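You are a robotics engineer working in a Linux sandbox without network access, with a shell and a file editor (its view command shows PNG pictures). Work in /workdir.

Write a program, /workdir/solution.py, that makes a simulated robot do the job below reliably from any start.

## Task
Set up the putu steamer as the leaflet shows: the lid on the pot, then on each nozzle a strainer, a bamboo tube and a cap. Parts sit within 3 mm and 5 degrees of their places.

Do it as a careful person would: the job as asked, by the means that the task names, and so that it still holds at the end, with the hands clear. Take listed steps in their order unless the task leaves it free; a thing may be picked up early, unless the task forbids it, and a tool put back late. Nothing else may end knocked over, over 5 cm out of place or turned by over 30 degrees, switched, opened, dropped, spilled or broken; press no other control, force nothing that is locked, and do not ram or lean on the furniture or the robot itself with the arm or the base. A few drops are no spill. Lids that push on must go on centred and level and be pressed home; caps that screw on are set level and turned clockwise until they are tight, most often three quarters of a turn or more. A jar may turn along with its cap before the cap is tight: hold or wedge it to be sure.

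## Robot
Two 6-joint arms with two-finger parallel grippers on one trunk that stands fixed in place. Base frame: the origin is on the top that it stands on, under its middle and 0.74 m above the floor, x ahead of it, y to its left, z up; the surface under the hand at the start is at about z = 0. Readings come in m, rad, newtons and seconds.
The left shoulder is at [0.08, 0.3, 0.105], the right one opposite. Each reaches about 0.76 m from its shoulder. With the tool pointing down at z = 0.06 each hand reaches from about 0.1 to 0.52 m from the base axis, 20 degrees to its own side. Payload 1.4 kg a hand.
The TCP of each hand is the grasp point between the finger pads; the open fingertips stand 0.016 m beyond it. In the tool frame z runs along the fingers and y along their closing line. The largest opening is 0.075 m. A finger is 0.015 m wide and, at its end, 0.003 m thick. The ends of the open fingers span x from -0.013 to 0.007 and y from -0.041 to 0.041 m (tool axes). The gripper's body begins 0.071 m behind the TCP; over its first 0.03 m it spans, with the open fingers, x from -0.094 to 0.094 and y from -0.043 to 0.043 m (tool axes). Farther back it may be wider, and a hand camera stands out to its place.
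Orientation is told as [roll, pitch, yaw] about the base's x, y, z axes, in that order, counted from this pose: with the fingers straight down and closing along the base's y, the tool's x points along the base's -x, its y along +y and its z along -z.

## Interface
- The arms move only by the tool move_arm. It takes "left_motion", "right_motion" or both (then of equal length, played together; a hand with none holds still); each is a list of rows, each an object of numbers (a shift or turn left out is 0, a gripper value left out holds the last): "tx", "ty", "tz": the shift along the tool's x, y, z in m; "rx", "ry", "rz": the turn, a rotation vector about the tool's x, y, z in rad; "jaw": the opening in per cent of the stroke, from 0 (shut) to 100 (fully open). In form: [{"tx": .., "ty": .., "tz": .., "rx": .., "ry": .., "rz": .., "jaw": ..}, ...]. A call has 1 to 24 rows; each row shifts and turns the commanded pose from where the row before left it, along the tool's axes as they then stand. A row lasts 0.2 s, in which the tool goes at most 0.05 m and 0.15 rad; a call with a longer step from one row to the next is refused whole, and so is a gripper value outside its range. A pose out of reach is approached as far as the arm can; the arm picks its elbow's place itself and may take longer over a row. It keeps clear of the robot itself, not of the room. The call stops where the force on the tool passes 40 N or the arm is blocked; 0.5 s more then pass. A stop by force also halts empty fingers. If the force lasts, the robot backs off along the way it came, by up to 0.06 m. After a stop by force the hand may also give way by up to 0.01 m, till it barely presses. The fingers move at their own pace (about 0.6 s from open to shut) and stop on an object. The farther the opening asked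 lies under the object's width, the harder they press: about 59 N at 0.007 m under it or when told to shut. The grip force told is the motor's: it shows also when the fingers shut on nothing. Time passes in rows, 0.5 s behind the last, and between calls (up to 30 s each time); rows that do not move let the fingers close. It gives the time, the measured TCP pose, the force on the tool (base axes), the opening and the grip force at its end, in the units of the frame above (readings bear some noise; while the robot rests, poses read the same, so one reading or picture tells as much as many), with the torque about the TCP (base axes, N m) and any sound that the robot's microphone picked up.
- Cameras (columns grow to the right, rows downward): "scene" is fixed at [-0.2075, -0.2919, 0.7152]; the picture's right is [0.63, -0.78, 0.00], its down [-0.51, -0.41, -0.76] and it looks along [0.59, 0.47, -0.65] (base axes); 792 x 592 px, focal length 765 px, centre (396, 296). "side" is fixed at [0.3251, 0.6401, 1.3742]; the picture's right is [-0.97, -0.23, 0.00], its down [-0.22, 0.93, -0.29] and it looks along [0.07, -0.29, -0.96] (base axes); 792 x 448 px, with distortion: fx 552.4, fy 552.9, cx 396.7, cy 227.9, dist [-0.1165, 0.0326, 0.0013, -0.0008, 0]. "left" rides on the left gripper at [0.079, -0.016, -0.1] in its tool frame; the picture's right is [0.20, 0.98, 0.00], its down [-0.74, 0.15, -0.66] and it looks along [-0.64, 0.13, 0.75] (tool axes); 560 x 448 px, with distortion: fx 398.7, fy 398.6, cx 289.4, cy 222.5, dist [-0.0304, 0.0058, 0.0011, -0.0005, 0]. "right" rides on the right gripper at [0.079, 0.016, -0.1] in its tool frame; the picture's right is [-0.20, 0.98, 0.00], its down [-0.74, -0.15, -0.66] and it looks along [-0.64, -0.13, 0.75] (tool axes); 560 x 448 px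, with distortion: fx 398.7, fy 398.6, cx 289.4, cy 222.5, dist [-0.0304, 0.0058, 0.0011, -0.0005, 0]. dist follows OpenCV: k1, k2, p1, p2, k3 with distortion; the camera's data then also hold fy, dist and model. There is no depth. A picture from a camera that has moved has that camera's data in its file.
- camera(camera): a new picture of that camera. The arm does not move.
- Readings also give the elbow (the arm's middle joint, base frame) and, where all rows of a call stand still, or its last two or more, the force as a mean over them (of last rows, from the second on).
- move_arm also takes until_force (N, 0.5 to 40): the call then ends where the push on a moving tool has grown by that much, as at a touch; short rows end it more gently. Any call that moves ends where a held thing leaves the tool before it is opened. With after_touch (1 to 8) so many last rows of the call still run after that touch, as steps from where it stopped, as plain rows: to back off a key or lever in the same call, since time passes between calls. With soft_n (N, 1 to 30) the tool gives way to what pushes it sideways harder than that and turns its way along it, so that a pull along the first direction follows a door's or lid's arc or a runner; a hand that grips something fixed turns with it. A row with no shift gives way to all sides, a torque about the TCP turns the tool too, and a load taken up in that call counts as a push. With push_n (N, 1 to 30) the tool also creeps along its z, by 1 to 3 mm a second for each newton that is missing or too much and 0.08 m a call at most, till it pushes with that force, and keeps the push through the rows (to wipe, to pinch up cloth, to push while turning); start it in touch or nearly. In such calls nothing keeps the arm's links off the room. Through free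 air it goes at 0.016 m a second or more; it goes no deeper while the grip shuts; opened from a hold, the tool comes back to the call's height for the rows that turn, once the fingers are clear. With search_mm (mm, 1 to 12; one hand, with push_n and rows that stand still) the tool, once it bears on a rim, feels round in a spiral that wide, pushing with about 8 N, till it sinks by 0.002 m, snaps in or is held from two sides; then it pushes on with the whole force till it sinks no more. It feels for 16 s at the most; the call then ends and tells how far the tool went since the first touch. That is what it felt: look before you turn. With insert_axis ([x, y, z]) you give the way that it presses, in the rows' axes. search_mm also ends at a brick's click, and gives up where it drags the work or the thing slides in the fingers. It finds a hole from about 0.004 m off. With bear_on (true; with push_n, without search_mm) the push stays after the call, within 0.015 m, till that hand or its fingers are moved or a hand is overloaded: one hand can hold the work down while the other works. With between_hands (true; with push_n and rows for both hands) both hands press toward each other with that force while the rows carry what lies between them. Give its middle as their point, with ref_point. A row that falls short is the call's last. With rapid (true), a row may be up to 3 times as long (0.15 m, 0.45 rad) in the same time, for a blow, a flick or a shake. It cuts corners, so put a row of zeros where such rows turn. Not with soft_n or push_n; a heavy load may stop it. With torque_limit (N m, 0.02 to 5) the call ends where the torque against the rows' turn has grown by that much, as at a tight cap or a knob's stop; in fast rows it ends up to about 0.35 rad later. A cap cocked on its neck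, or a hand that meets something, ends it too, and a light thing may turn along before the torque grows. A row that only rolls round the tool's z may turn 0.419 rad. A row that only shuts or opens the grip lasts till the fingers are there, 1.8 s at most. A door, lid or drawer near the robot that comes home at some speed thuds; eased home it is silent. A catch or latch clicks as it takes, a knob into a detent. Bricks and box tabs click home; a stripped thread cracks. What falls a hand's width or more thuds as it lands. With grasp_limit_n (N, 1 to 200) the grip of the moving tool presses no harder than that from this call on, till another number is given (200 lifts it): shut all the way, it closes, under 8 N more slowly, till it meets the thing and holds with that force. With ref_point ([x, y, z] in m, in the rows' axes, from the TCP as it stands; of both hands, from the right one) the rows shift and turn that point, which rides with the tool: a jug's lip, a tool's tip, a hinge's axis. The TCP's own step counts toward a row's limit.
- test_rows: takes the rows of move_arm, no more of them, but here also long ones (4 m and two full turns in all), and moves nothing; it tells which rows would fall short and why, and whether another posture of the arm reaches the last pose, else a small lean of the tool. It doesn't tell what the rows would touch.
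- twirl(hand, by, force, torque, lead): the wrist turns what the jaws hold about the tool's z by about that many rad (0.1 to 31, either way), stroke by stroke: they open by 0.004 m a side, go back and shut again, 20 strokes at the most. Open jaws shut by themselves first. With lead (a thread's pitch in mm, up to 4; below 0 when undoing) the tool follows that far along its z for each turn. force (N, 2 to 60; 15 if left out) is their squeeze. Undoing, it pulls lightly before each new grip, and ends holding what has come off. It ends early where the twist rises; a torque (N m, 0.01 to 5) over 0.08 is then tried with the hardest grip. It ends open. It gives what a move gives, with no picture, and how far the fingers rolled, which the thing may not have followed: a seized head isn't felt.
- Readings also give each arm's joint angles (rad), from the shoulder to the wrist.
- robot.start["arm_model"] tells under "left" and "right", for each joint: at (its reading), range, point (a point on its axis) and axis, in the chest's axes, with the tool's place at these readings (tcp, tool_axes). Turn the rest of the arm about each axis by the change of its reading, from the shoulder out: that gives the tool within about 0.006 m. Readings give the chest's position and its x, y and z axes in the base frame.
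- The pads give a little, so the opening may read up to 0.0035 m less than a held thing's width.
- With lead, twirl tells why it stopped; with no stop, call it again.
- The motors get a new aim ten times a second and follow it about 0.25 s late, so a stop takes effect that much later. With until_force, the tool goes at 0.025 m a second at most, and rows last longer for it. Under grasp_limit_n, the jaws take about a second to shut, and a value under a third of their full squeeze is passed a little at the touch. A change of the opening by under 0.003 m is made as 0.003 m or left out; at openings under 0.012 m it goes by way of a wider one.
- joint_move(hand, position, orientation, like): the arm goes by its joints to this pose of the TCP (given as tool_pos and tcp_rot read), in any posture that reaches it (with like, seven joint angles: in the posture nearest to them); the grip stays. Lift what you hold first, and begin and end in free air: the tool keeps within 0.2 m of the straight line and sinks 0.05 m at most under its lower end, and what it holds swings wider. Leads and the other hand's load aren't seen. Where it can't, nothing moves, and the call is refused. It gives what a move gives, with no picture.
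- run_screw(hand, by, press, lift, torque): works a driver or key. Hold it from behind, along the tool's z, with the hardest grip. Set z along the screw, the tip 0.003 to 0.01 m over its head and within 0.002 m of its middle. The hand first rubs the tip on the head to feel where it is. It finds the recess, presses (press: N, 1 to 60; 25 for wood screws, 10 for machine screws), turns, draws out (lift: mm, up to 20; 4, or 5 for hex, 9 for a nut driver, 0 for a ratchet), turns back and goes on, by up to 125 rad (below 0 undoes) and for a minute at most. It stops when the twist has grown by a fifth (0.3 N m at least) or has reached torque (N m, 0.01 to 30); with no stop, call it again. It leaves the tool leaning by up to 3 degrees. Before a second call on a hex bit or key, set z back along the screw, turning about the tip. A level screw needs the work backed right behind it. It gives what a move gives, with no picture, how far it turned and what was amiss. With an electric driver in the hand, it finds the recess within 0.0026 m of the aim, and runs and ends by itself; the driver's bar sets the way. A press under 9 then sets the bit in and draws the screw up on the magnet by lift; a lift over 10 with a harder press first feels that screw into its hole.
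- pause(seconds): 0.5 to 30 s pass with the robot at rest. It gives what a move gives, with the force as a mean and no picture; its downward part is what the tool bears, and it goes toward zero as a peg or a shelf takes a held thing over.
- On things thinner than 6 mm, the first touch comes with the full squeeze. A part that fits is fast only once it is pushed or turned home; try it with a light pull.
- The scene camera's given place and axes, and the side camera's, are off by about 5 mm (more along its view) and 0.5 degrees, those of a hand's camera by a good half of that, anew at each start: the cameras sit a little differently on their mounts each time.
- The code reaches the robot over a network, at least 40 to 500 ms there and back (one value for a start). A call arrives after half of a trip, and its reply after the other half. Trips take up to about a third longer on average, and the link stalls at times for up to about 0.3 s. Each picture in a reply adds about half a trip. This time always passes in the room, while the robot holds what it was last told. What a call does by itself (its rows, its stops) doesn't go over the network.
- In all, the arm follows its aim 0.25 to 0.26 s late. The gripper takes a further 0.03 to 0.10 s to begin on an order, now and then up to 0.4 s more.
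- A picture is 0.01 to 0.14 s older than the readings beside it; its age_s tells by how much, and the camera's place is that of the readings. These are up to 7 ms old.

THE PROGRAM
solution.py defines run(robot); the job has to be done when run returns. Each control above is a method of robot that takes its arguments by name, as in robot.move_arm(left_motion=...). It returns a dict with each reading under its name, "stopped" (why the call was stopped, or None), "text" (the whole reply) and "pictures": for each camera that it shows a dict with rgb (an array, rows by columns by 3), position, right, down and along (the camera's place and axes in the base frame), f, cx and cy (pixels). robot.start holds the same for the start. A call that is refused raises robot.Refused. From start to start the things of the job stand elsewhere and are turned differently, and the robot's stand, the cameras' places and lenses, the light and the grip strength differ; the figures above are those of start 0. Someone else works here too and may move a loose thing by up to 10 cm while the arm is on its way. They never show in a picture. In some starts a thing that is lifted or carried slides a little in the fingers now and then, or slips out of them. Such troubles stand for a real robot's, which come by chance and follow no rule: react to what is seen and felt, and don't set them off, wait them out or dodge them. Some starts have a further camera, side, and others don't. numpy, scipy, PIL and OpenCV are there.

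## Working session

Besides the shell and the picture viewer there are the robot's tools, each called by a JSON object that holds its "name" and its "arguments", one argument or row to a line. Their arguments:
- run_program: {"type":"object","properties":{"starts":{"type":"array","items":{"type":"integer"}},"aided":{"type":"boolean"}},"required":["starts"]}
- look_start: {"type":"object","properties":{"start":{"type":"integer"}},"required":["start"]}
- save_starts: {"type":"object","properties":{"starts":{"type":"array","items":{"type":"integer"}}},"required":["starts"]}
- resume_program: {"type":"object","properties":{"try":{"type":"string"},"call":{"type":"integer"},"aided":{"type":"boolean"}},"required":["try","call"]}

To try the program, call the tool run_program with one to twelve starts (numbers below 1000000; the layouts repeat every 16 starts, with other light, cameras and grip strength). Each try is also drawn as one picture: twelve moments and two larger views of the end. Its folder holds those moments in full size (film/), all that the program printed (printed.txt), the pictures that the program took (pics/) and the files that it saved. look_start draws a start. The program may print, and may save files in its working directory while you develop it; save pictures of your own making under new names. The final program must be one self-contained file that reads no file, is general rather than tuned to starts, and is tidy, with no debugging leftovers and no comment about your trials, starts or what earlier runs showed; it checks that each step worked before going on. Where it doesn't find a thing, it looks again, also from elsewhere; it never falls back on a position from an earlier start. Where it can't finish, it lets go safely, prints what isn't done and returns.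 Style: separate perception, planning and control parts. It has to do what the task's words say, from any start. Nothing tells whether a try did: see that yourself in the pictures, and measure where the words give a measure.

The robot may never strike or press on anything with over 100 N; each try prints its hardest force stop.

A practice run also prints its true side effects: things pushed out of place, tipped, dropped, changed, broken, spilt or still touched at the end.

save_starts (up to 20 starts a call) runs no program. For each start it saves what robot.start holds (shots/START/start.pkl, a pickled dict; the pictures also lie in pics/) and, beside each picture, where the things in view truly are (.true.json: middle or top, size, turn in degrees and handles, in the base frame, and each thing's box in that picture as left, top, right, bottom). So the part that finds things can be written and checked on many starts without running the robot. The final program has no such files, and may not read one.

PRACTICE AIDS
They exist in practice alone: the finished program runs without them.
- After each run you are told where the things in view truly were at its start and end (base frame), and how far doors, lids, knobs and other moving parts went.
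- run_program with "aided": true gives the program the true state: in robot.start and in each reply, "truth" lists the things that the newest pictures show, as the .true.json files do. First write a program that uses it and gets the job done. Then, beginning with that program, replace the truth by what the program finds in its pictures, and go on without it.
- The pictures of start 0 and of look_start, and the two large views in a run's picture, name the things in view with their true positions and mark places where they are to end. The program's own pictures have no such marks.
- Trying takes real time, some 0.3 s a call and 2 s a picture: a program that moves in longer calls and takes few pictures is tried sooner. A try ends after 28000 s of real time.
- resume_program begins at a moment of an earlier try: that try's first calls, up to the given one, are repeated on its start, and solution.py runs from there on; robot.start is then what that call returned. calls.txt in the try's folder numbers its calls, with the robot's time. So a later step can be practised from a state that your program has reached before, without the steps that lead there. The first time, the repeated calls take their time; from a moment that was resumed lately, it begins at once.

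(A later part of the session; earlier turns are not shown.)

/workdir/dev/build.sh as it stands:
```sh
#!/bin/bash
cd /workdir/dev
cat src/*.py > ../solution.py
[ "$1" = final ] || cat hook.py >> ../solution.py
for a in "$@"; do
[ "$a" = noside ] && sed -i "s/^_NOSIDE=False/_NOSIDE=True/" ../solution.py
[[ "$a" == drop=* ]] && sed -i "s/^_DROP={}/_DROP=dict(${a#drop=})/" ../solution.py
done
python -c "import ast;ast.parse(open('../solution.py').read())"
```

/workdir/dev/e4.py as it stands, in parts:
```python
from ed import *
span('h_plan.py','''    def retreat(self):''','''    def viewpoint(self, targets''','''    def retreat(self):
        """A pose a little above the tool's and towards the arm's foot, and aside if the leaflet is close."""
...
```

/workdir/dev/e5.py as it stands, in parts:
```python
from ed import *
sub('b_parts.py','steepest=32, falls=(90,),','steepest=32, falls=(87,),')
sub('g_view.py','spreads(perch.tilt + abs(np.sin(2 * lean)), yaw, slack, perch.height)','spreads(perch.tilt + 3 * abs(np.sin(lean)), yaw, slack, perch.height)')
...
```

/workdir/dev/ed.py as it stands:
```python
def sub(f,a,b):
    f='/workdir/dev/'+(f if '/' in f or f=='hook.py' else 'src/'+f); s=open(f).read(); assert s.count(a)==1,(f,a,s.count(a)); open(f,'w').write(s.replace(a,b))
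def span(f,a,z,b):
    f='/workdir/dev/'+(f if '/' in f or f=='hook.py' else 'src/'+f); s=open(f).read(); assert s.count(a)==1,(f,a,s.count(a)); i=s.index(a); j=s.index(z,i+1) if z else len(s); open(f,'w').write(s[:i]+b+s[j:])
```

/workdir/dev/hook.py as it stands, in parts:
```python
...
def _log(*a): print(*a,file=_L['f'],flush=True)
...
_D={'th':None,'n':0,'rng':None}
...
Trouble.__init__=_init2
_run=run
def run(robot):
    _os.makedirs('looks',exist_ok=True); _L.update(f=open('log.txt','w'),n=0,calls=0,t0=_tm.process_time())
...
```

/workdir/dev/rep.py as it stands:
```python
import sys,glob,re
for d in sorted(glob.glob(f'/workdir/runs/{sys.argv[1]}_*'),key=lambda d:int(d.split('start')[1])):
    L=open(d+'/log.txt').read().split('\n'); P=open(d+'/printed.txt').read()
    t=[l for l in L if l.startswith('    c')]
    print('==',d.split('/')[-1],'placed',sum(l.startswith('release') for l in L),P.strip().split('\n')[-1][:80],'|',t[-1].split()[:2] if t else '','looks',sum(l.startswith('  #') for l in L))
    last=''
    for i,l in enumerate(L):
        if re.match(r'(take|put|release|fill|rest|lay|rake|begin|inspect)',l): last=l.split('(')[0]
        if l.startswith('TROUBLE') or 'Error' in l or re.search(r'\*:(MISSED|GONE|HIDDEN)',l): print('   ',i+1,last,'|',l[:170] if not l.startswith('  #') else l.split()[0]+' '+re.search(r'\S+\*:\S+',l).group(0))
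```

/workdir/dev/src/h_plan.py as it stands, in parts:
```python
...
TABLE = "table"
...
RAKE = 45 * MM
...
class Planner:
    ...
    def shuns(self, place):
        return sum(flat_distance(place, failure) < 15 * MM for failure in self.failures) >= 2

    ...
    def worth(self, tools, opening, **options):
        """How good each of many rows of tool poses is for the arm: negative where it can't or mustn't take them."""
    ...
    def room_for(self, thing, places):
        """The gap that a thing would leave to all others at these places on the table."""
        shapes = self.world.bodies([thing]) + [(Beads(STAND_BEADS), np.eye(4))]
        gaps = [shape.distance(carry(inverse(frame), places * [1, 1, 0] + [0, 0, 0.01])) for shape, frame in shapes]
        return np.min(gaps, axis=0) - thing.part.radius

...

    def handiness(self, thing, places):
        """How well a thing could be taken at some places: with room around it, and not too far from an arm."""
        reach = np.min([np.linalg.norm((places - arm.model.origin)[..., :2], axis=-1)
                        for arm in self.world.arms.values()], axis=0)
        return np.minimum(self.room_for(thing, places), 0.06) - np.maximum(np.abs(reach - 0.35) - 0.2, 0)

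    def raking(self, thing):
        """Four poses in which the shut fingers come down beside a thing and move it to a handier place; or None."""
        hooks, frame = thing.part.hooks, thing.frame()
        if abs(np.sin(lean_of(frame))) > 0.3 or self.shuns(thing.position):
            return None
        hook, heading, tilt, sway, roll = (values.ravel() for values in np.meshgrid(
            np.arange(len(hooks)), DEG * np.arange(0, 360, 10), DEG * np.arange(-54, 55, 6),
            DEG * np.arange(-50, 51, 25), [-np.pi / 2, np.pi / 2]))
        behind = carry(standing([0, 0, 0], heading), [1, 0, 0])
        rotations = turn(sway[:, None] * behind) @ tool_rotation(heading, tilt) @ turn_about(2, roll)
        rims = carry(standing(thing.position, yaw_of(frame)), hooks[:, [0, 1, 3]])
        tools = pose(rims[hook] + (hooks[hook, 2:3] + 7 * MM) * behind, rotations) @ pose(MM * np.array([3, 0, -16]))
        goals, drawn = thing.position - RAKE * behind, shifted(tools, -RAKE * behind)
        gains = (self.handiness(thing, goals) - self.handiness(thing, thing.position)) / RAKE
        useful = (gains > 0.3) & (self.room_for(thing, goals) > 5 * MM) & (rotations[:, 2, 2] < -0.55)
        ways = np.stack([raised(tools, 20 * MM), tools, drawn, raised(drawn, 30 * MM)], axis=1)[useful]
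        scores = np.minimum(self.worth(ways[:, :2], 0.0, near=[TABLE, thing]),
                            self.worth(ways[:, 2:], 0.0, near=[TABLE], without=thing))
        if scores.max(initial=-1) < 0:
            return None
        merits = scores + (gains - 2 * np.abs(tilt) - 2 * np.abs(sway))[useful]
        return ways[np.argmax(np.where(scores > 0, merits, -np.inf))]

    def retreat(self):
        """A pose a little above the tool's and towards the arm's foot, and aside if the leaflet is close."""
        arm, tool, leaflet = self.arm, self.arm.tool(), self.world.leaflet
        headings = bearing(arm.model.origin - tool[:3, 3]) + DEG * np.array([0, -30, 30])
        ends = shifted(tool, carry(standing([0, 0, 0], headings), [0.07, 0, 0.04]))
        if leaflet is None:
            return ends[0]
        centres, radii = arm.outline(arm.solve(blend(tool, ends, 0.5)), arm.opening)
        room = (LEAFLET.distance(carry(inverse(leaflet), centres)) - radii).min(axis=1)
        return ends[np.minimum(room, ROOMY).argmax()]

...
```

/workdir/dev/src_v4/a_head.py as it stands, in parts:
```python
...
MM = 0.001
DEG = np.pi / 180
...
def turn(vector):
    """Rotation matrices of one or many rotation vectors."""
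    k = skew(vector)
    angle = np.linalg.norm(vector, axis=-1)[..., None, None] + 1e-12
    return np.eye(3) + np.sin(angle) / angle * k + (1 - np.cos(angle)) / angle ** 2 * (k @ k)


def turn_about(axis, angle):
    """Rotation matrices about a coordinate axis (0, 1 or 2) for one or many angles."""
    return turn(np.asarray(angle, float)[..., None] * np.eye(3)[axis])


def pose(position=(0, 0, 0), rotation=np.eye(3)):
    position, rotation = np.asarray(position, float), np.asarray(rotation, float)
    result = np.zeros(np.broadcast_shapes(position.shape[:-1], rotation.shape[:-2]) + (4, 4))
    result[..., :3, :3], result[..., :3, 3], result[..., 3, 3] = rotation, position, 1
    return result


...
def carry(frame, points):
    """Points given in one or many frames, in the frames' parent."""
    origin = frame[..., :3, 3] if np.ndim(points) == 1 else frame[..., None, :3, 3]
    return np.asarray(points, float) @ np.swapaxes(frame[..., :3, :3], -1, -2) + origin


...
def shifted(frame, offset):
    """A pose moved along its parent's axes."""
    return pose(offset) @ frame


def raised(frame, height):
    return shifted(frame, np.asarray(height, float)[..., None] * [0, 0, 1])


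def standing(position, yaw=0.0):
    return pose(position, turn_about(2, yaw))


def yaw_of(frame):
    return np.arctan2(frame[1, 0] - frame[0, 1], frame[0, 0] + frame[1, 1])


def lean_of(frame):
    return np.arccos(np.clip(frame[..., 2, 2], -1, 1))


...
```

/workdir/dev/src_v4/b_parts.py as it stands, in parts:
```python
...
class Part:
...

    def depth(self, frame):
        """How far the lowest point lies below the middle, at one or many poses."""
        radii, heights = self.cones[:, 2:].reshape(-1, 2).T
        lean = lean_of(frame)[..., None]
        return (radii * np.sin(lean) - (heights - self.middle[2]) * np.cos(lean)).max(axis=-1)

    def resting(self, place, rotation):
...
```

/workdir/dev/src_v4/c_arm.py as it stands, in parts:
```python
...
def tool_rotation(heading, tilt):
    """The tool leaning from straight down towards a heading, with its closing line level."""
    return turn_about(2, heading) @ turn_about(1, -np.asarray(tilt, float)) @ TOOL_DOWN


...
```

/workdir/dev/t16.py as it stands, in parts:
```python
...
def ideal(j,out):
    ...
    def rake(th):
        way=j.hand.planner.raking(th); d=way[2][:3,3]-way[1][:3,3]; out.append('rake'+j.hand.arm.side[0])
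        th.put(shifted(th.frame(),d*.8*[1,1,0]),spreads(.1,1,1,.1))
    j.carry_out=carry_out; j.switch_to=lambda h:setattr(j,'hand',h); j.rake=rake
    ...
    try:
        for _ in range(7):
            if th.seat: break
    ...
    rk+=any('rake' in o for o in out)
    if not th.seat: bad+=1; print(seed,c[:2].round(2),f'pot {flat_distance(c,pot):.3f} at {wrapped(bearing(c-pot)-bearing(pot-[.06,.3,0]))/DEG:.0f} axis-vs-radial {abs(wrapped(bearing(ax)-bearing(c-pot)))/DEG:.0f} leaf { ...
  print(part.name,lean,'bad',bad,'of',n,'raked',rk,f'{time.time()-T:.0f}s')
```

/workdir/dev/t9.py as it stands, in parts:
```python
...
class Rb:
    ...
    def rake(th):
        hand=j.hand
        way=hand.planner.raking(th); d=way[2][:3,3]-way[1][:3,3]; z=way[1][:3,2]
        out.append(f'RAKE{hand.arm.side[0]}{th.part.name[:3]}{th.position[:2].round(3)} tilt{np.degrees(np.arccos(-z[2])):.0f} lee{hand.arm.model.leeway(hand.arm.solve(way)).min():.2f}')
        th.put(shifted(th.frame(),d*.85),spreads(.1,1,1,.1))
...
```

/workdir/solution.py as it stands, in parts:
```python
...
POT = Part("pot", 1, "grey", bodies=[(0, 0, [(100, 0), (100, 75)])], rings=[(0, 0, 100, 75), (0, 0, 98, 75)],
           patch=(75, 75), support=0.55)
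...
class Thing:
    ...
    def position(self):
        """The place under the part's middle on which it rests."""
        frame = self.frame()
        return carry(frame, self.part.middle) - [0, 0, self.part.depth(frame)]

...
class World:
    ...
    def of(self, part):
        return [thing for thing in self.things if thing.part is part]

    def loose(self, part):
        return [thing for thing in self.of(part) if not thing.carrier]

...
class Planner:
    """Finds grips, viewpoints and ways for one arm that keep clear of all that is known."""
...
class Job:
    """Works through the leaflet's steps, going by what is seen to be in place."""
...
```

```bash
cd /workdir/dev; python - <<'E'
from ed import *
sub('b_parts.py','''    def depth(self, frame):
        """How far the lowest point lies below the middle, at one or many poses."""
        radii, heights = self.cones[:, 2:].reshape(-1, 2).T
        lean = lean_of(frame)[..., None]
        return (radii * np.sin(lean) - (heights - self.middle[2]) * np.cos(lean)).max(axis=-1)
''','''    def extent(self, frame, direction):
        """How far the part reaches from its middle in a direction; there may be many poses or directions."""
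        radii, heights = self.cones[:, 2:].reshape(-1, 2).T
        along = np.clip((frame[..., :3, 2] * direction).sum(axis=-1), -1, 1)[..., None]
        return (radii * np.sqrt(1 - along ** 2) + (heights - self.middle[2]) * along).max(axis=-1)

    def depth(self, frame):
        """How far the lowest point lies below the middle, at one or many poses."""
        return self.extent(frame, [0, 0, -1])
''')
span('h_plan.py','    def handiness(','    def retreat(','''    def handiness(self, thing, places):
        """How well a thing could be taken at some places: with room around it, and not too far from an arm."""
        reach = np.min([np.linalg.norm((places - arm.model.origin)[..., :2], axis=-1)
                        for arm in self.world.arms.values()], axis=0)
        return (np.minimum(self.room_for(thing, places), 0.09 if thing.fallen else 0.06)
                - np.maximum(np.abs(reach - 0.35) - (0.1 if thing.fallen else 0.2), 0))

    def raking(self, thing):
        """Four poses in which the shut fingers come down beside a thing and move it to a handier place; or None."""
        part, frame = thing.part, thing.frame()
        if thing.on_side and not part.round or self.shuns(thing.position):
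            return None
        hook, heading, tilt, sway, roll = (values.ravel() for values in np.meshgrid(
            np.arange(len(part.hooks)), DEG * np.arange(0, 360, 10), DEG * np.arange(-54, 55, 6),
            DEG * np.arange(-50, 51, 25), [-np.pi / 2, np.pi / 2]))
        behind = carry(standing([0, 0, 0], heading), [1, 0, 0])
        rotations = turn(sway[:, None] * behind) @ tool_rotation(heading, tilt) @ turn_about(2, roll)
        rims = carry(standing(thing.position, yaw_of(frame)), part.hooks[:, [0, 1, 3]])[hook]
        reach, slack, up = part.hooks[hook, 2], np.zeros(len(hook)), np.array([0, 0, 1])
        if thing.on_side:
            # Fingers that lean over the thing start farther out; those that lean away may get into its hollow.
            slope = (rotations[:, :, 2] * behind).sum(axis=1) / np.minimum(rotations[:, 2, 2], -0.5)
            reach, slack = part.extent(frame, behind), np.maximum(-slope, 0) * (2 * part.depth(frame) - rims[:, 2])
            up = up + np.maximum(slope, 0)[:, None] * behind
        tools = pose(rims + (reach + slack + 7 * MM)[:, None] * behind, rotations) @ pose(MM * np.array([3, 0, -16]))
        goals, drawn = thing.position - RAKE * behind, shifted(tools, -(RAKE + slack)[:, None] * behind)
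        gains = (self.handiness(thing, goals) - self.handiness(thing, thing.position)) / RAKE
        useful = (gains > 0.15) & (self.room_for(thing, goals) > 5 * MM) & (rotations[:, 2, 2] < -0.55)
        over = max(2 * part.depth(frame) - 10 * MM, 20 * MM) if thing.on_side else 20 * MM
        ways = np.stack([raised(tools, over), tools, drawn, shifted(drawn, (over + 10 * MM) * up)], axis=1)[useful]
        scores = np.minimum(self.worth(ways[:, :2], 0.0, near=[TABLE, thing]),
                            self.worth(ways[:, 2:], 0.0, near=[TABLE], without=thing))
        if scores.max(initial=-1) < 0:
            return None
        lengthwise = np.abs(behind @ frame[:3, 2])
        merits = scores + (gains + 2 * lengthwise - 2 * np.abs(tilt) - 2 * np.abs(sway))[useful]
        return ways[np.argmax(np.where(scores > 0, merits, -np.inf))]

''')
E
./build.sh; sed -i 's/th.put(shifted(th.frame(),d\*.8\*\[1,1,0\])/th.put(shifted(th.frame(),unit(d)*.038*[1,1,0])/; s/for _ in range(7):/for _ in range(9):/' t16.py; sed -i "s/if not th.seat: bad+=1; print/bad+=not th.seat\n    if not th.seat or len(sys.argv)>4: print/" t16.py
python t16.py t 90 "[3,28,66,74,75,91,102,104,108,109,151,152,168,174,175,176,187]" v & python t16.py c 134 "[0,2,4,6,14,15,30,32,36,37,38,39,47,53,54,60]" v > /tmp/c.txt; wait; cat /tmp/c.txt
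```

```text
3 [0.61 0.28] pot 0.159 at -1 axis-vs-radial 158 leaf 0.09 TROUBLE
28 [0.38 0.15] pot 0.124 at -98 axis-vs-radial 92 leaf 0.17 rakel rakel rakel l>L180 lS
66 [0.43 0.05] pot 0.146 at -67 axis-vs-radial 119 leaf 0.10 rakel l>L0 lS
74 [ 0.31 -0.1 ] pot 0.133 at -87 axis-vs-radial 103 leaf 0.14 rakel r>L180 lS
75 [0.29 0.01] pot 0.130 at -82 axis-vs-radial 104 leaf 0.17 rakel rakel r>L12 lS
91 [ 0.31 -0.  ] pot 0.136 at -70 axis-vs-radial 64 leaf 0.15 rakel r>L0 lS
102 [0.26 0.23] pot 0.136 at -137 axis-vs-radial 93 leaf 0.22 rakel rakel l>L90 l>L0 lS
104 [0.52 0.16] pot 0.148 at -21 axis-vs-radial 180 leaf 0.14 TROUBLE
108 [0.44 0.4 ] pot 0.138 at 82 axis-vs-radial 123 leaf 0.26 rakel l>L12 lS
109 [0.29 0.26] pot 0.142 at 157 axis-vs-radial 79 leaf 0.28 rakel l>L0 lS
151 [0.23 0.24] pot 0.159 at -155 axis-vs-radial 121 leaf 0.35 rakel rakel rakel rakel l>L90 l>L168 lS
152 [0.52 0.2 ] pot 0.135 at -7 axis-vs-radial 59 leaf 0.16 TROUBLE
168 [0.39 0.37] pot 0.135 at 101 axis-vs-radial 91 leaf 0.35 rakel l>L90 l>L0 lS
174 [0.35 0.07] pot 0.124 at -85 axis-vs-radial 94 leaf 0.16 rakel rakel rakel l>L180 lS
175 [0.71 0.3 ] pot 0.425 at -17 axis-vs-radial 88 leaf 0.04 rakel rakel TROUBLE
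176 [0.25 0.22] pot 0.152 at 170 axis-vs-radial 93 leaf 0.34 rakel rakel l>L180 lS
187 [0.33 0.26] pot 0.127 at 126 axis-vs-radial 82 leaf 0.29 rakel rakel l>L90 l>L0 lS
tube 90.0 bad 4 of 17 raked 14 125s
0 [0.29 0.03] pot 0.124 at -100 axis-vs-radial 122 leaf 0.19 rakel r>L134 r>L42 lS
2 [0.5  0.05] pot 0.177 at -44 axis-vs-radial 159 leaf 0.05 rakel l>L134 l>L42 lS
4 [0.32 0.19] pot 0.131 at -108 axis-vs-radial 60 leaf 0.22 rakel r>L42 lS
6 [0.31 0.21] pot 0.123 at -115 axis-vs-radial 131 leaf 0.18 rakel l>L134 l>L42 lS
14 [0.26 0.24] pot 0.133 at 177 axis-vs-radial 75 leaf 0.32 rakel l>L42 lS
15 [0.25 0.47] pot 0.128 at 97 axis-vs-radial 128 leaf 0.42 rakel l>L134 l>L56 lS
30 [0.36 0.07] pot 0.126 at -80 axis-vs-radial 64 leaf 0.15 rakel r>L56 lS
32 [0.22 0.15] pot 0.153 at -161 axis-vs-radial 130 leaf 0.31 rakel rakel rakel r>L42 lS
36 [0.37 0.19] pot 0.128 at -86 axis-vs-radial 39 leaf 0.19 rakel l>L134 l>L42 lS
37 [ 0.32 -0.15] pot 0.394 at -83 axis-vs-radial 178 leaf 0.02 rakel l>L42 lS
38 [0.44 0.24] pot 0.125 at -53 axis-vs-radial 48 leaf 0.10 rakel l>L42 lS
39 [0.38 0.17] pot 0.133 at -88 axis-vs-radial 66 leaf 0.22 rakel l>L134 r>L42 lS
47 [0.42 0.33] pot 0.130 at -16 axis-vs-radial 97 leaf 0.24 rakel rakel l>L134 l>L42 lS
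53 [0.21 0.35] pot 0.174 at 155 axis-vs-radial 143 leaf 0.41 rakel rakel rakel rakel rakel l>L134 l>L42 lS
54 [0.34 0.46] pot 0.131 at 91 axis-vs-radial 45 leaf 0.28 rakel l>L134 l>L42 lS
60 [0.18 0.35] pot 0.241 at 166 axis-vs-radial 161 leaf 0.41 rakel l>L134 l>L56 lS
cap 134.0 bad 0 of 16 raked 16 151s
```

```bash
cd /workdir/dev; python - <<'E'
from ed import *
sub('hook.py','_run=run\n','''_SHOVE=0
_fill=Job.fill
def _fill2(s,part,seats):
    th=next((t for t in s.world.loose(part) if t.confirmed and t.on_side and t.position[2]<.02),None)
    if th and _D.get('shove',0)<_SHOVE:
        pot=s.world.of(POT)[0].position; keep=Planner.handiness
        Planner.handiness=lambda p,t,places:-np.linalg.norm((places-pot)[...,:2],axis=-1)
        try:
            if s.hand.planner.raking(th) is not None:
                _D['shove']=_D.get('shove',0)+1; _log('INJECTED SHOVE'); return s.rake(th)
            _D['shove']=99
        finally: Planner.handiness=keep
    return _fill(s,part,seats)
Job.fill=_fill2
_run=run
''')
s=open('build.sh').read()
s=s.replace('done\n','[[ "$a" == shove=* ]] && sed -i "s/^_SHOVE=0/_SHOVE=${a#shove=}/" ../solution.py\ndone\n')
open('build.sh','w').write(s)
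E
./build.sh drop=tube=1 shove=3; grep -n "^_SHOVE\|^_DROP" ../solution.py; python t9.py 0 1 2 3 4 5 6 7 > t9a.txt & python t9.py 8 9 10 11 12 13 14 15 > t9b.txt; wait; cat t9a.txt t9b.txt
```

```text
2470:_DROP=dict(tube=1)
2504:_SHOVE=3
0 llidt25 lstrt15 lstrt15 lstrt10 ltubt25 ltubt25 ltubt25 lcapt30 lcapt30 lcapt25 11.5s
1 RAKEllid[ 0.729 -0.06 ] tilt54 lee0.50 rlidt55 lstrt30 lstrt35>[0.48 0.03] lstrt15 RAKElstr[0.758 0.181] tilt54 lee0.32 lstrt50>[0.58 0.19] lstrt25 ltubt25 ltubt25 ltubt25 lcapt30 lcapt30 lcapt25 19.7s
2 llidt40 lstrt15 lstrt30 lstrt5 ltubt25 ltubt25 ltubt25 lcapt30 lcapt35 lcapt25 10.0s
3 llidt45 lstrt20 lstrt40>[0.54 0.45] lstrt15 lstrt40>[0.48 0.48] lstrt15 ltubt30 ltubt25 ltubt25 lcapt30 lcapt30 lcapt25 19.2s
4 llidt35 lstrt15 lstrt10 lstrt15 ltubt25 ltubt25 ltubt25 lcapt30 lcapt30 lcapt30 13.7s
5 llidt30 lstrt15 lstrt15 lstrt5 lcapt-0>[0.19 0.16] ltubt25 ltubt25 ltubt25 lcapt30 lcapt30 lcapt30 15.9s
6 llidt45 lstrt15 lstrt10 lstrt25 lcapt-0>[0.19 0.22] ltubt25 ltubt25 ltubt25 lcapt25 lcapt25 lcapt30 18.7s
7 llidt45 lstrt15 lstrt10 lstrt20 ltubt25 ltubt25 ltubt25 lcapt30 lcapt30 lcapt30 13.1s
8 llidt35 lstrt15 lstrt15 lstrt-0 ltubt25 ltubt25 ltubt25 lcapt30 lcapt30 lcapt30 13.3s
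9 llidt35 lstrt10 lstrt15 lstrt40>[0.35 0.42] lstrt15 ltubt25 ltubt30 ltubt25 lcapt30 lcapt30 lcapt30 16.0s
10 llidt55 lstrt25 lstrt25 lstrt35>[0.54 0.1 ] lstrt20 lcapt40>[ 0.32 -0.16] ltubt30 ltubt35 ltubt25 lcapt35 lcapt35 lcapt25 14.4s
11 llidt25 lstrt15 lstrt15 lstrt-0 ltubt25 ltubt25 ltubt25 lcapt30 lcapt30 lcapt30 15.0s
12 llidt30 lstrt15 lstrt20 lstrt25 ltubt15 ltubt25 ltubt25 lcapt30 lcapt25 lcapt25 12.2s
13 llidt20 lstrt15 lstrt25 lstrt10 ltubt25 ltubt25 ltubt20 lcapt30 lcapt30 lcapt25 13.8s
14 llidt50 lstrt15 lstrt15 lstrt25 ltubt25 ltubt25 ltubt30 lcapt30 lcapt30 lcapt30 13.1s
15 llidt40 lstrt10 lstrt10 lstrt15 ltubt25 ltubt25 ltubt25 lcapt30 lcapt30 lcapt20 15.2s
```

{"name": "run_program", "arguments": {
  "starts": [20,24,27,29,30,31],
  "aided": true
}}

```text
start 20: the program ran to its end; ended at 713 s after 419 calls; force stops 0; side effects: none; picture: runs/020_start20/film.png
truly, at the start (base frame, m): putu pot middle [0.356, 0.316, 0.038], turned 141.0 degrees; nozzle lid middle [0.643, 0.386, 0.019], turned -57.0 degrees; brass strainer middle [0.455, 0.097, 0.007], turned 109.0 degrees; bamboo tube middle [0.347, -0.112, 0.04], turned -170.0 degrees; wooden cap middle [0.269, 0.09, 0.015], turned 109.0 degrees; brass strainer middle [0.536, 0.154, 0.007], turned 155.0 degrees; bamboo tube middle [0.48, 0.197, 0.04], turned -48.0 degrees; wooden cap middle [0.344, 0.048, 0.015], turned -138.0 degrees; brass strainer middle [0.439, 0.47, 0.007], turned 120.0 degrees; bamboo tube middle [0.121, 0.082, 0.04], turned -64.0 degrees; wooden cap middle [0.248, -0.008, 0.015], turned -133.0 degrees; steamer leaflet middle [0.673, 0.044, 0.133], turned -137.0 degrees
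truly, at the end (base frame, m): putu pot middle [0.355, 0.316, 0.038], turned 141.0 degrees; nozzle lid middle [0.355, 0.316, 0.086], turned -66.0 degrees; bamboo tube middle [0.412, 0.341, 0.118], turned -94.0 degrees; wooden cap middle [0.35, 0.254, 0.165], turned 145.0 degrees; bamboo tube middle [0.305, 0.353, 0.118], turned 142.0 degrees; wooden cap middle [0.305, 0.354, 0.165], turned -91.0 degrees; bamboo tube middle [0.349, 0.254, 0.118], turned 21.0 degrees; wooden cap middle [0.413, 0.342, 0.165], turned -62.0 degrees
Setback: the held thing left the tool (test)
Setback: the tube isn't where it was
The steamer is set up.

start 24: the program ran to its end; ended at 996 s after 546 calls; force stops 0; side effects: none; picture: runs/020_start24/film.png
truly, at the start (base frame, m): putu pot middle [0.389, 0.238, 0.038], turned 46.0 degrees; nozzle lid middle [0.646, 0.315, 0.019], turned -128.0 degrees; brass strainer middle [0.265, 0.098, 0.007], turned 18.0 degrees; bamboo tube middle [0.179, 0.024, 0.04], turned 54.0 degrees; wooden cap middle [0.257, -0.025, 0.015], turned 170.0 degrees; brass strainer middle [0.424, 0.442, 0.007], turned -101.0 degrees; bamboo tube middle [0.534, 0.146, 0.04], turned 22.0 degrees; wooden cap middle [0.411, -0.058, 0.015], turned -26.0 degrees; brass strainer middle [0.47, 0.372, 0.007], turned -148.0 degrees; bamboo tube middle [0.063, 0.085, 0.04], turned -127.0 degrees; wooden cap middle [0.43, 0.051, 0.015], turned 170.0 degrees; steamer leaflet middle [0.683, -0.032, 0.133], turned -135.0 degrees
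truly, at the end (base frame, m): putu pot middle [0.389, 0.238, 0.038], turned 46.0 degrees; nozzle lid middle [0.389, 0.239, 0.086], turned -126.0 degrees; bamboo tube middle [0.44, 0.203, 0.118], turned 124.0 degrees; wooden cap middle [0.395, 0.302, 0.165], turned -130.0 degrees; bamboo tube middle [0.332, 0.214, 0.118], turned 42.0 degrees; wooden cap middle [0.441, 0.203, 0.165], turned 8.0 degrees; bamboo tube middle [0.395, 0.301, 0.118], turned -6.0 degrees; wooden cap middle [0.332, 0.215, 0.165], turned -165.0 degrees
Setback: the held thing left the tool (test)
Setback: the planned grip on the strainer doesn't fit any more
Setback: the planned grip on the strainer doesn't fit any more
The steamer is set up.

start 27: the program ran to its end; ended at 1826 s after 1055 calls; force stops 0; side effects: none; picture: runs/020_start27/film.png
truly, at the start (base frame, m): putu pot middle [0.338, 0.129, 0.038], turned -135.0 degrees; nozzle lid middle [0.588, 0.252, 0.019], turned -138.0 degrees; brass strainer middle [0.138, 0.199, 0.007], turned 21.0 degrees; bamboo tube middle [0.28, 0.291, 0.04], turned -35.0 degrees; wooden cap middle [0.305, -0.153, 0.015], turned 67.0 degrees; brass strainer middle [0.3, 0.397, 0.007], turned -16.0 degrees; bamboo tube middle [0.249, -0.041, 0.04], turned 157.0 degrees; wooden cap middle [0.085, 0.114, 0.015], turned -33.0 degrees; brass strainer middle [0.473, 0.409, 0.007], turned -39.0 degrees; bamboo tube middle [0.419, -0.029, 0.04], turned -169.0 degrees; wooden cap middle [0.13, -0.102, 0.015], turned 152.0 degrees; steamer leaflet middle [0.548, -0.144, 0.133], turned -133.0 degrees
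truly, at the end (base frame, m): putu pot middle [0.339, 0.121, 0.038], turned -138.0 degrees; nozzle lid middle [0.34, 0.121, 0.086], turned -168.0 degrees; bamboo tube middle [0.28, 0.14, 0.118], turned -23.0 degrees; wooden cap middle [0.305, -0.153, 0.015], turned 67.0 degrees; bamboo tube middle [0.521, 0.148, 0.04], turned 132.0 degrees; wooden cap middle [0.085, 0.114, 0.015], turned -33.0 degrees; brass strainer middle [0.386, 0.164, 0.097], turned -67.0 degrees; bamboo tube middle [0.352, 0.061, 0.118], turned -163.0 degrees; wooden cap middle [0.13, -0.102, 0.015], turned 152.0 degrees; steamer leaflet middle [0.548, -0.144, 0.133], turned -133.0 degrees
Setback: the held thing left the tool (test)
Setback: no strainer is found
Setback: the strainer isn't where it was
Setback: the tube doesn't sit right
Setback: the tube doesn't sit right
Setback: the tube doesn't sit right
Setback: stopped in row 8 (left hand): the held thing left the tool; the commanded pose is now the measured one
Setback: the tube doesn't sit right
Setback: the tube doesn't go into its seat
Setback: the tube doesn't sit right
Setback: the tube doesn't sit right
Setback: the tube doesn't sit right
Setback: the tube doesn't go into its seat
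Setback: stopped in row 6 (left hand): the held thing left the tool; the commanded pose is now the measured one
Setback: no tube can be reached
Setback: the tube isn't where it was
Setback: the tube doesn't sit right
Setback: the planned grip on the tube doesn't fit any more
Setback: the tube doesn't go into its seat
Not in place: 1 of 3 tubes, 3 of 3 caps.

start 29: the program ran to its end; ended at 898 s after 525 calls; force stops 0; side effects: none; picture: runs/020_start29/film.png
truly, at the start (base frame, m): putu pot middle [0.387, 0.159, 0.038], turned -52.0 degrees; nozzle lid middle [0.564, 0.339, 0.019], turned -147.0 degrees; brass strainer middle [0.371, 0.372, 0.007], turned 148.0 degrees; bamboo tube middle [0.3, 0.394, 0.04], turned 114.0 degrees; wooden cap middle [0.208, 0.033, 0.015], turned 138.0 degrees; brass strainer middle [0.517, 0.583, 0.007], turned 75.0 degrees; bamboo tube middle [0.15, 0.075, 0.04], turned -42.0 degrees; wooden cap middle [0.193, 0.251, 0.015], turned 59.0 degrees; brass strainer middle [0.414, 0.466, 0.007], turned 32.0 degrees; bamboo tube middle [0.106, 0.128, 0.04], turned -21.0 degrees; wooden cap middle [0.266, -0.039, 0.015], turned 60.0 degrees; steamer leaflet middle [0.609, -0.018, 0.133], turned -144.0 degrees
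truly, at the end (base frame, m): putu pot middle [0.387, 0.159, 0.038], turned -52.0 degrees; nozzle lid middle [0.387, 0.158, 0.086], turned -174.0 degrees; bamboo tube middle [0.331, 0.183, 0.118], turned 59.0 degrees; wooden cap middle [0.438, 0.194, 0.165], turned -174.0 degrees; bamboo tube middle [0.438, 0.194, 0.118], turned 5.0 degrees; wooden cap middle [0.331, 0.182, 0.165], turned 121.0 degrees; bamboo tube middle [0.394, 0.097, 0.118], turned -9.0 degrees; wooden cap middle [0.395, 0.096, 0.165], turned 97.0 degrees
Setback: stopped in row 7 (left hand): the held thing left the tool; the commanded pose is now the measured one
Setback: the planned grip on the strainer doesn't fit any more
Setback: the planned grip on the strainer doesn't fit any more
Setback: the planned grip on the strainer doesn't fit any more
Setback: the held thing left the tool (test)
The steamer is set up.

start 30: the program ran to its end; ended at 537 s after 314 calls; force stops 0; side effects: none; picture: runs/020_start30/film.png
truly, at the start (base frame, m): putu pot middle [0.379, 0.192, 0.038], turned -33.0 degrees; nozzle lid middle [0.712, 0.355, 0.019], turned -131.0 degrees; brass strainer middle [0.496, 0.412, 0.007], turned 81.0 degrees; bamboo tube middle [0.176, -0.142, 0.04], turned 110.0 degrees; wooden cap middle [0.246, -0.015, 0.015], turned -14.0 degrees; brass strainer middle [0.572, 0.151, 0.007], turned -82.0 degrees; bamboo tube middle [0.389, -0.037, 0.04], turned -82.0 degrees; wooden cap middle [0.114, 0.063, 0.015], turned -71.0 degrees; brass strainer middle [0.446, 0.49, 0.007], turned 33.0 degrees; bamboo tube middle [0.505, 0.072, 0.04], turned 134.0 degrees; wooden cap middle [0.306, -0.113, 0.015], turned 176.0 degrees; steamer leaflet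 middle [0.588, -0.082, 0.133], turned -134.0 degrees
truly, at the end (base frame, m): putu pot middle [0.379, 0.192, 0.038], turned -33.0 degrees; nozzle lid middle [0.38, 0.191, 0.086], turned -162.0 degrees; bamboo tube middle [0.32, 0.203, 0.118], turned 158.0 degrees; wooden cap middle [0.401, 0.132, 0.165], turned 22.0 degrees; bamboo tube middle [0.4, 0.132, 0.118], turned -88.0 degrees; wooden cap middle [0.32, 0.203, 0.165], turned -36.0 degrees; bamboo tube middle [0.422, 0.237, 0.118], turned 123.0 degrees; wooden cap middle [0.422, 0.236, 0.165], turned -136.0 degrees; steamer leaflet middle [0.588, -0.082, 0.133], turned -134.0 degrees
Setback: the held thing left the tool (test)
The steamer is set up.

start 31: the program ran to its end; ended at 856 s after 444 calls; force stops 0; side effects: none; picture: runs/020_start31/film.png
truly, at the start (base frame, m): putu pot middle [0.287, 0.344, 0.038], turned -141.0 degrees; nozzle lid middle [0.662, 0.433, 0.019], turned -130.0 degrees; brass strainer middle [0.33, 0.582, 0.007], turned 103.0 degrees; bamboo tube middle [0.57, 0.269, 0.04], turned 170.0 degrees; wooden cap middle [0.397, 0.49, 0.015], turned 61.0 degrees; brass strainer middle [0.474, 0.403, 0.007], turned 27.0 degrees; bamboo tube middle [0.348, 0.172, 0.04], turned -165.0 degrees; wooden cap middle [0.136, 0.04, 0.015], turned -44.0 degrees; brass strainer middle [0.425, 0.617, 0.007], turned 174.0 degrees; bamboo tube middle [0.283, -0.046, 0.04], turned -176.0 degrees; wooden cap middle [0.149, 0.189, 0.015], turned 113.0 degrees; steamer leaflet middle [0.644, 0.031, 0.133], turned -130.0 degrees
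truly, at the end (base frame, m): putu pot middle [0.296, 0.34, 0.038], turned -144.0 degrees; nozzle lid middle [0.297, 0.339, 0.086], turned -179.0 degrees; brass strainer middle [0.298, 0.276, 0.097], turned 50.0 degrees; bamboo tube middle [0.299, 0.276, 0.118], turned 156.0 degrees; wooden cap middle [0.397, 0.49, 0.015], turned 61.0 degrees; brass strainer middle [0.219, 0.368, 0.092], turned 27.0 degrees; bamboo tube middle [0.351, 0.371, 0.118], turned -120.0 degrees; wooden cap middle [0.136, 0.04, 0.015], turned -44.0 degrees; brass strainer middle [0.362, 0.334, 0.085], turned 144.0 degrees; bamboo tube middle [0.34, 0.301, 0.101], turned -141.0 degrees; wooden cap middle [0.149, 0.189, 0.015], turned 113.0 degrees
Setback: stopped in row 6 (left hand): the held thing left the tool; the commanded pose is now the measured one
Setback: the held thing left the tool (test)
Setback: a pose is out of the left arm's reach
Setback: no tube can be reached
Setback: no tube can be reached
Setback: no strainer is found
Setback: a pose is out of the left arm's reach
Setback: a pose is out of the left arm's reach
Setback: no strainer can be reached
Setback: the left arm hasn't got to where it was sent
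Setback: the planned grip on the strainer doesn't fit any more
Setback: no strainer can be reached
Not in place: 1 of 3 strainers, 1 of 3 tubes, 3 of 3 caps.
```

```bash
cd /workdir/dev; python rep.py 020
```

```text
== 020_start20 placed 10 The steamer is set up. | ['c417', '712s'] looks 174
    185 put tube[0.475 0.198 0.019] seat0  | TROUBLE the held thing left the tool (test)
    295 take tube[0.114 0.084 -0.000]  | TROUBLE the tube isn't where it was
== 020_start24 placed 11 The steamer is set up. | ['c544', '995s'] looks 235
    181 put tube[0.528 0.145 0.022] seat0  | TROUBLE the held thing left the tool (test)
    188 lay tube[0.432 0.201 0.125] spot[0.53 0.14 -0.00]L0  | #64 tub*:MISSED0.18
    241 take strainer[0.454 0.189 0.078]  | TROUBLE the planned grip on the strainer doesn't fit any more
    262 take strainer[0.453 0.189 0.080]  | #104 str*:MISSED0.47[-7
    357 take strainer[0.347 0.103 0.000]  | TROUBLE the planned grip on the strainer doesn't fit any more
== 020_start27 placed 16 Not in place: 1 of 3 tubes, 3 of 3 caps. | ['c1055', '1826s'] looks 399
    188 put tube[0.254 -0.041 0.019] seat0  | TROUBLE the held thing left the tool (test)
    195 lay tube[0.360 0.069 0.121] spot[0.25 -0.04 -0.00]L0  | TROUBLE stopped in row 9 (left hand): the held thing left the tool; the commanded pose is now the measured one
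    242 fill strainer  | TROUBLE no strainer is found
    306 put strainer[0.354 0.029 0.124] seat0  | #100 str*:MISSED0.53
    307 put strainer[0.354 0.029 0.124] seat0  | TROUBLE the strainer isn't where it was
    408 release tube[0.383 0.166 0.078] seat1  | TROUBLE the tube doesn't sit right
    448 release tube[0.383 0.166 0.078] seat1  | TROUBLE the tube doesn't sit right
    547 release tube[0.381 0.164 0.078] seat1  | TROUBLE the tube doesn't sit right
    567 take tube[0.383 0.166 0.077]  | TROUBLE stopped in row 8 (left hand): the held thing left the tool; the commanded pose is now the measured one
    636 release tube[0.381 0.167 0.080] seat1  | TROUBLE the tube doesn't sit right
    723 put tube[0.383 0.166 0.121] seat1  | TROUBLE the tube doesn't go into its seat
    820 release tube[0.380 0.167 0.078] seat1  | TROUBLE the tube doesn't sit right
    860 release tube[0.381 0.166 0.078] seat1  | TROUBLE the tube doesn't sit right
    937 release tube[0.380 0.167 0.077] seat1  | TROUBLE the tube doesn't sit right
    1013 put tube[0.385 0.167 0.123] seat1  | TROUBLE the tube doesn't go into its seat
    1097 lay tube[0.271 -0.008 0.024] spot[0.22 -0.06 0.00]L180  | TROUBLE stopped in row 6 (left hand): the held thing left the tool; the commanded pose is now the measured one
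    1181 fill tube  | TROUBLE no tube can be reached
    1216 put tube[0.391 -0.053 0.019] seat1  | #355 tub*:MISSED0.90x44
    1217 put tube[0.391 -0.053 0.019] seat1  | TROUBLE the tube isn't where it was
    1224 lay tube[0.391 0.161 0.115] spot[0.39 -0.05 0.00]L0  | #356 tub*:MISSED0.39
    1274 release tube[0.383 0.163 0.078] seat1  | TROUBLE the tube doesn't sit right
    1291 take tube[0.384 0.163 0.076]  | TROUBLE the planned grip on the tube doesn't fit any more
    1361 put tube[0.384 0.163 0.121] seat1  | TROUBLE the tube doesn't go into its seat
== 020_start29 placed 10 The steamer is set up. | ['c523', '897s'] looks 220
    82 put strainer[0.420 0.469 0.020] seat1  | TROUBLE stopped in row 7 (left hand): the held thing left the tool; the commanded pose is now the measured one
    100 take strainer[0.437 0.405 0.000]  | TROUBLE the planned grip on the strainer doesn't fit any more
    262 take strainer[0.435 0.299 -0.000]  | TROUBLE the planned grip on the strainer doesn't fit any more
    322 take strainer[0.384 0.447 0.001]  | TROUBLE the planned grip on the strainer doesn't fit any more
    411 put tube[0.306 0.397 0.022] seat1  | TROUBLE the held thing left the tool (test)
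== 020_start30 placed 10 The steamer is set up. | ['c312', '536s'] looks 126
    195 put tube[0.392 -0.039 0.020] seat0  | TROUBLE the held thing left the tool (test)
== 020_start31 placed 7 Not in place: 1 of 3 strainers, 1 of 3 tubes, 3 of 3 caps. | ['c444', '856s'] looks 184
    44 put lid[0.667 0.438 0.006] seatNone  | TROUBLE stopped in row 6 (left hand): the held thing left the tool; the commanded pose is now the measured one
    219 put tube[0.359 0.177 0.018] seat1  | TROUBLE the held thing left the tool (test)
    227 lay tube[0.348 0.385 0.121] spot[0.36 0.18 -0.00]L0  | #75 tub*:MISSED0.24
    323 put tube[0.295 -0.044 0.021] seat2  | #102 tub*:MISSED0.23[-4
    330 put tube[0.295 -0.044 0.021] seat2  | #103 tub*:MISSED0.07[11
    332 put tube[0.295 -0.044 0.021] seat2  | TROUBLE a pose is out of the left arm's reach
    338 lay tube[0.247 0.381 0.091] spot[0.29 -0.04 -0.00]L0  | TROUBLE stopped in row 14 (left hand): the held thing left the tool; the commanded pose is now the measured one
    352 fill tube  | TROUBLE no tube can be reached
    363 fill tube  | TROUBLE no tube can be reached
    365 fill tube  | TROUBLE a pose is out of the left arm's reach
    372 fill strainer  | TROUBLE no strainer is found
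    374 fill strainer  | TROUBLE a pose is out of the left arm's reach
    422 put strainer[0.265 0.348 0.125] seat2  | #133 str*:MISSED0.44[7
    451 put strainer[0.265 0.348 0.125] seat2  | TROUBLE a pose is out of the left arm's reach
    453 put strainer[0.265 0.348 0.125] seat2  | TROUBLE a pose is out of the left arm's reach
    497 put strainer[0.290 0.161 0.022] seat2  | #152 str*:MISSED0.92s19x327[9
    500 put strainer[0.290 0.161 0.022] seat2  | TROUBLE a pose is out of the left arm's reach
    522 fill strainer  | TROUBLE no strainer can be reached
    553 put strainer[0.293 0.161 0.022] seat2  | #169 str*:MISSED0.70s19x225[9
    558 put strainer[0.293 0.161 0.022] seat2  | #170 str*:MISSED0.90s16x144[8
    563 release strainer[0.230 0.371 0.086] seat2  | TROUBLE the left arm hasn't got to where it was sent
    565 release strainer[0.230 0.371 0.086] seat2  | TROUBLE a pose is out of the left arm's reach
    578 take strainer[0.228 0.371 0.084]  | TROUBLE the planned grip on the strainer doesn't fit any more
    590 fill strainer  | TROUBLE no strainer can be reached
    592 fill strainer  | TROUBLE a pose is out of the left arm's reach
```

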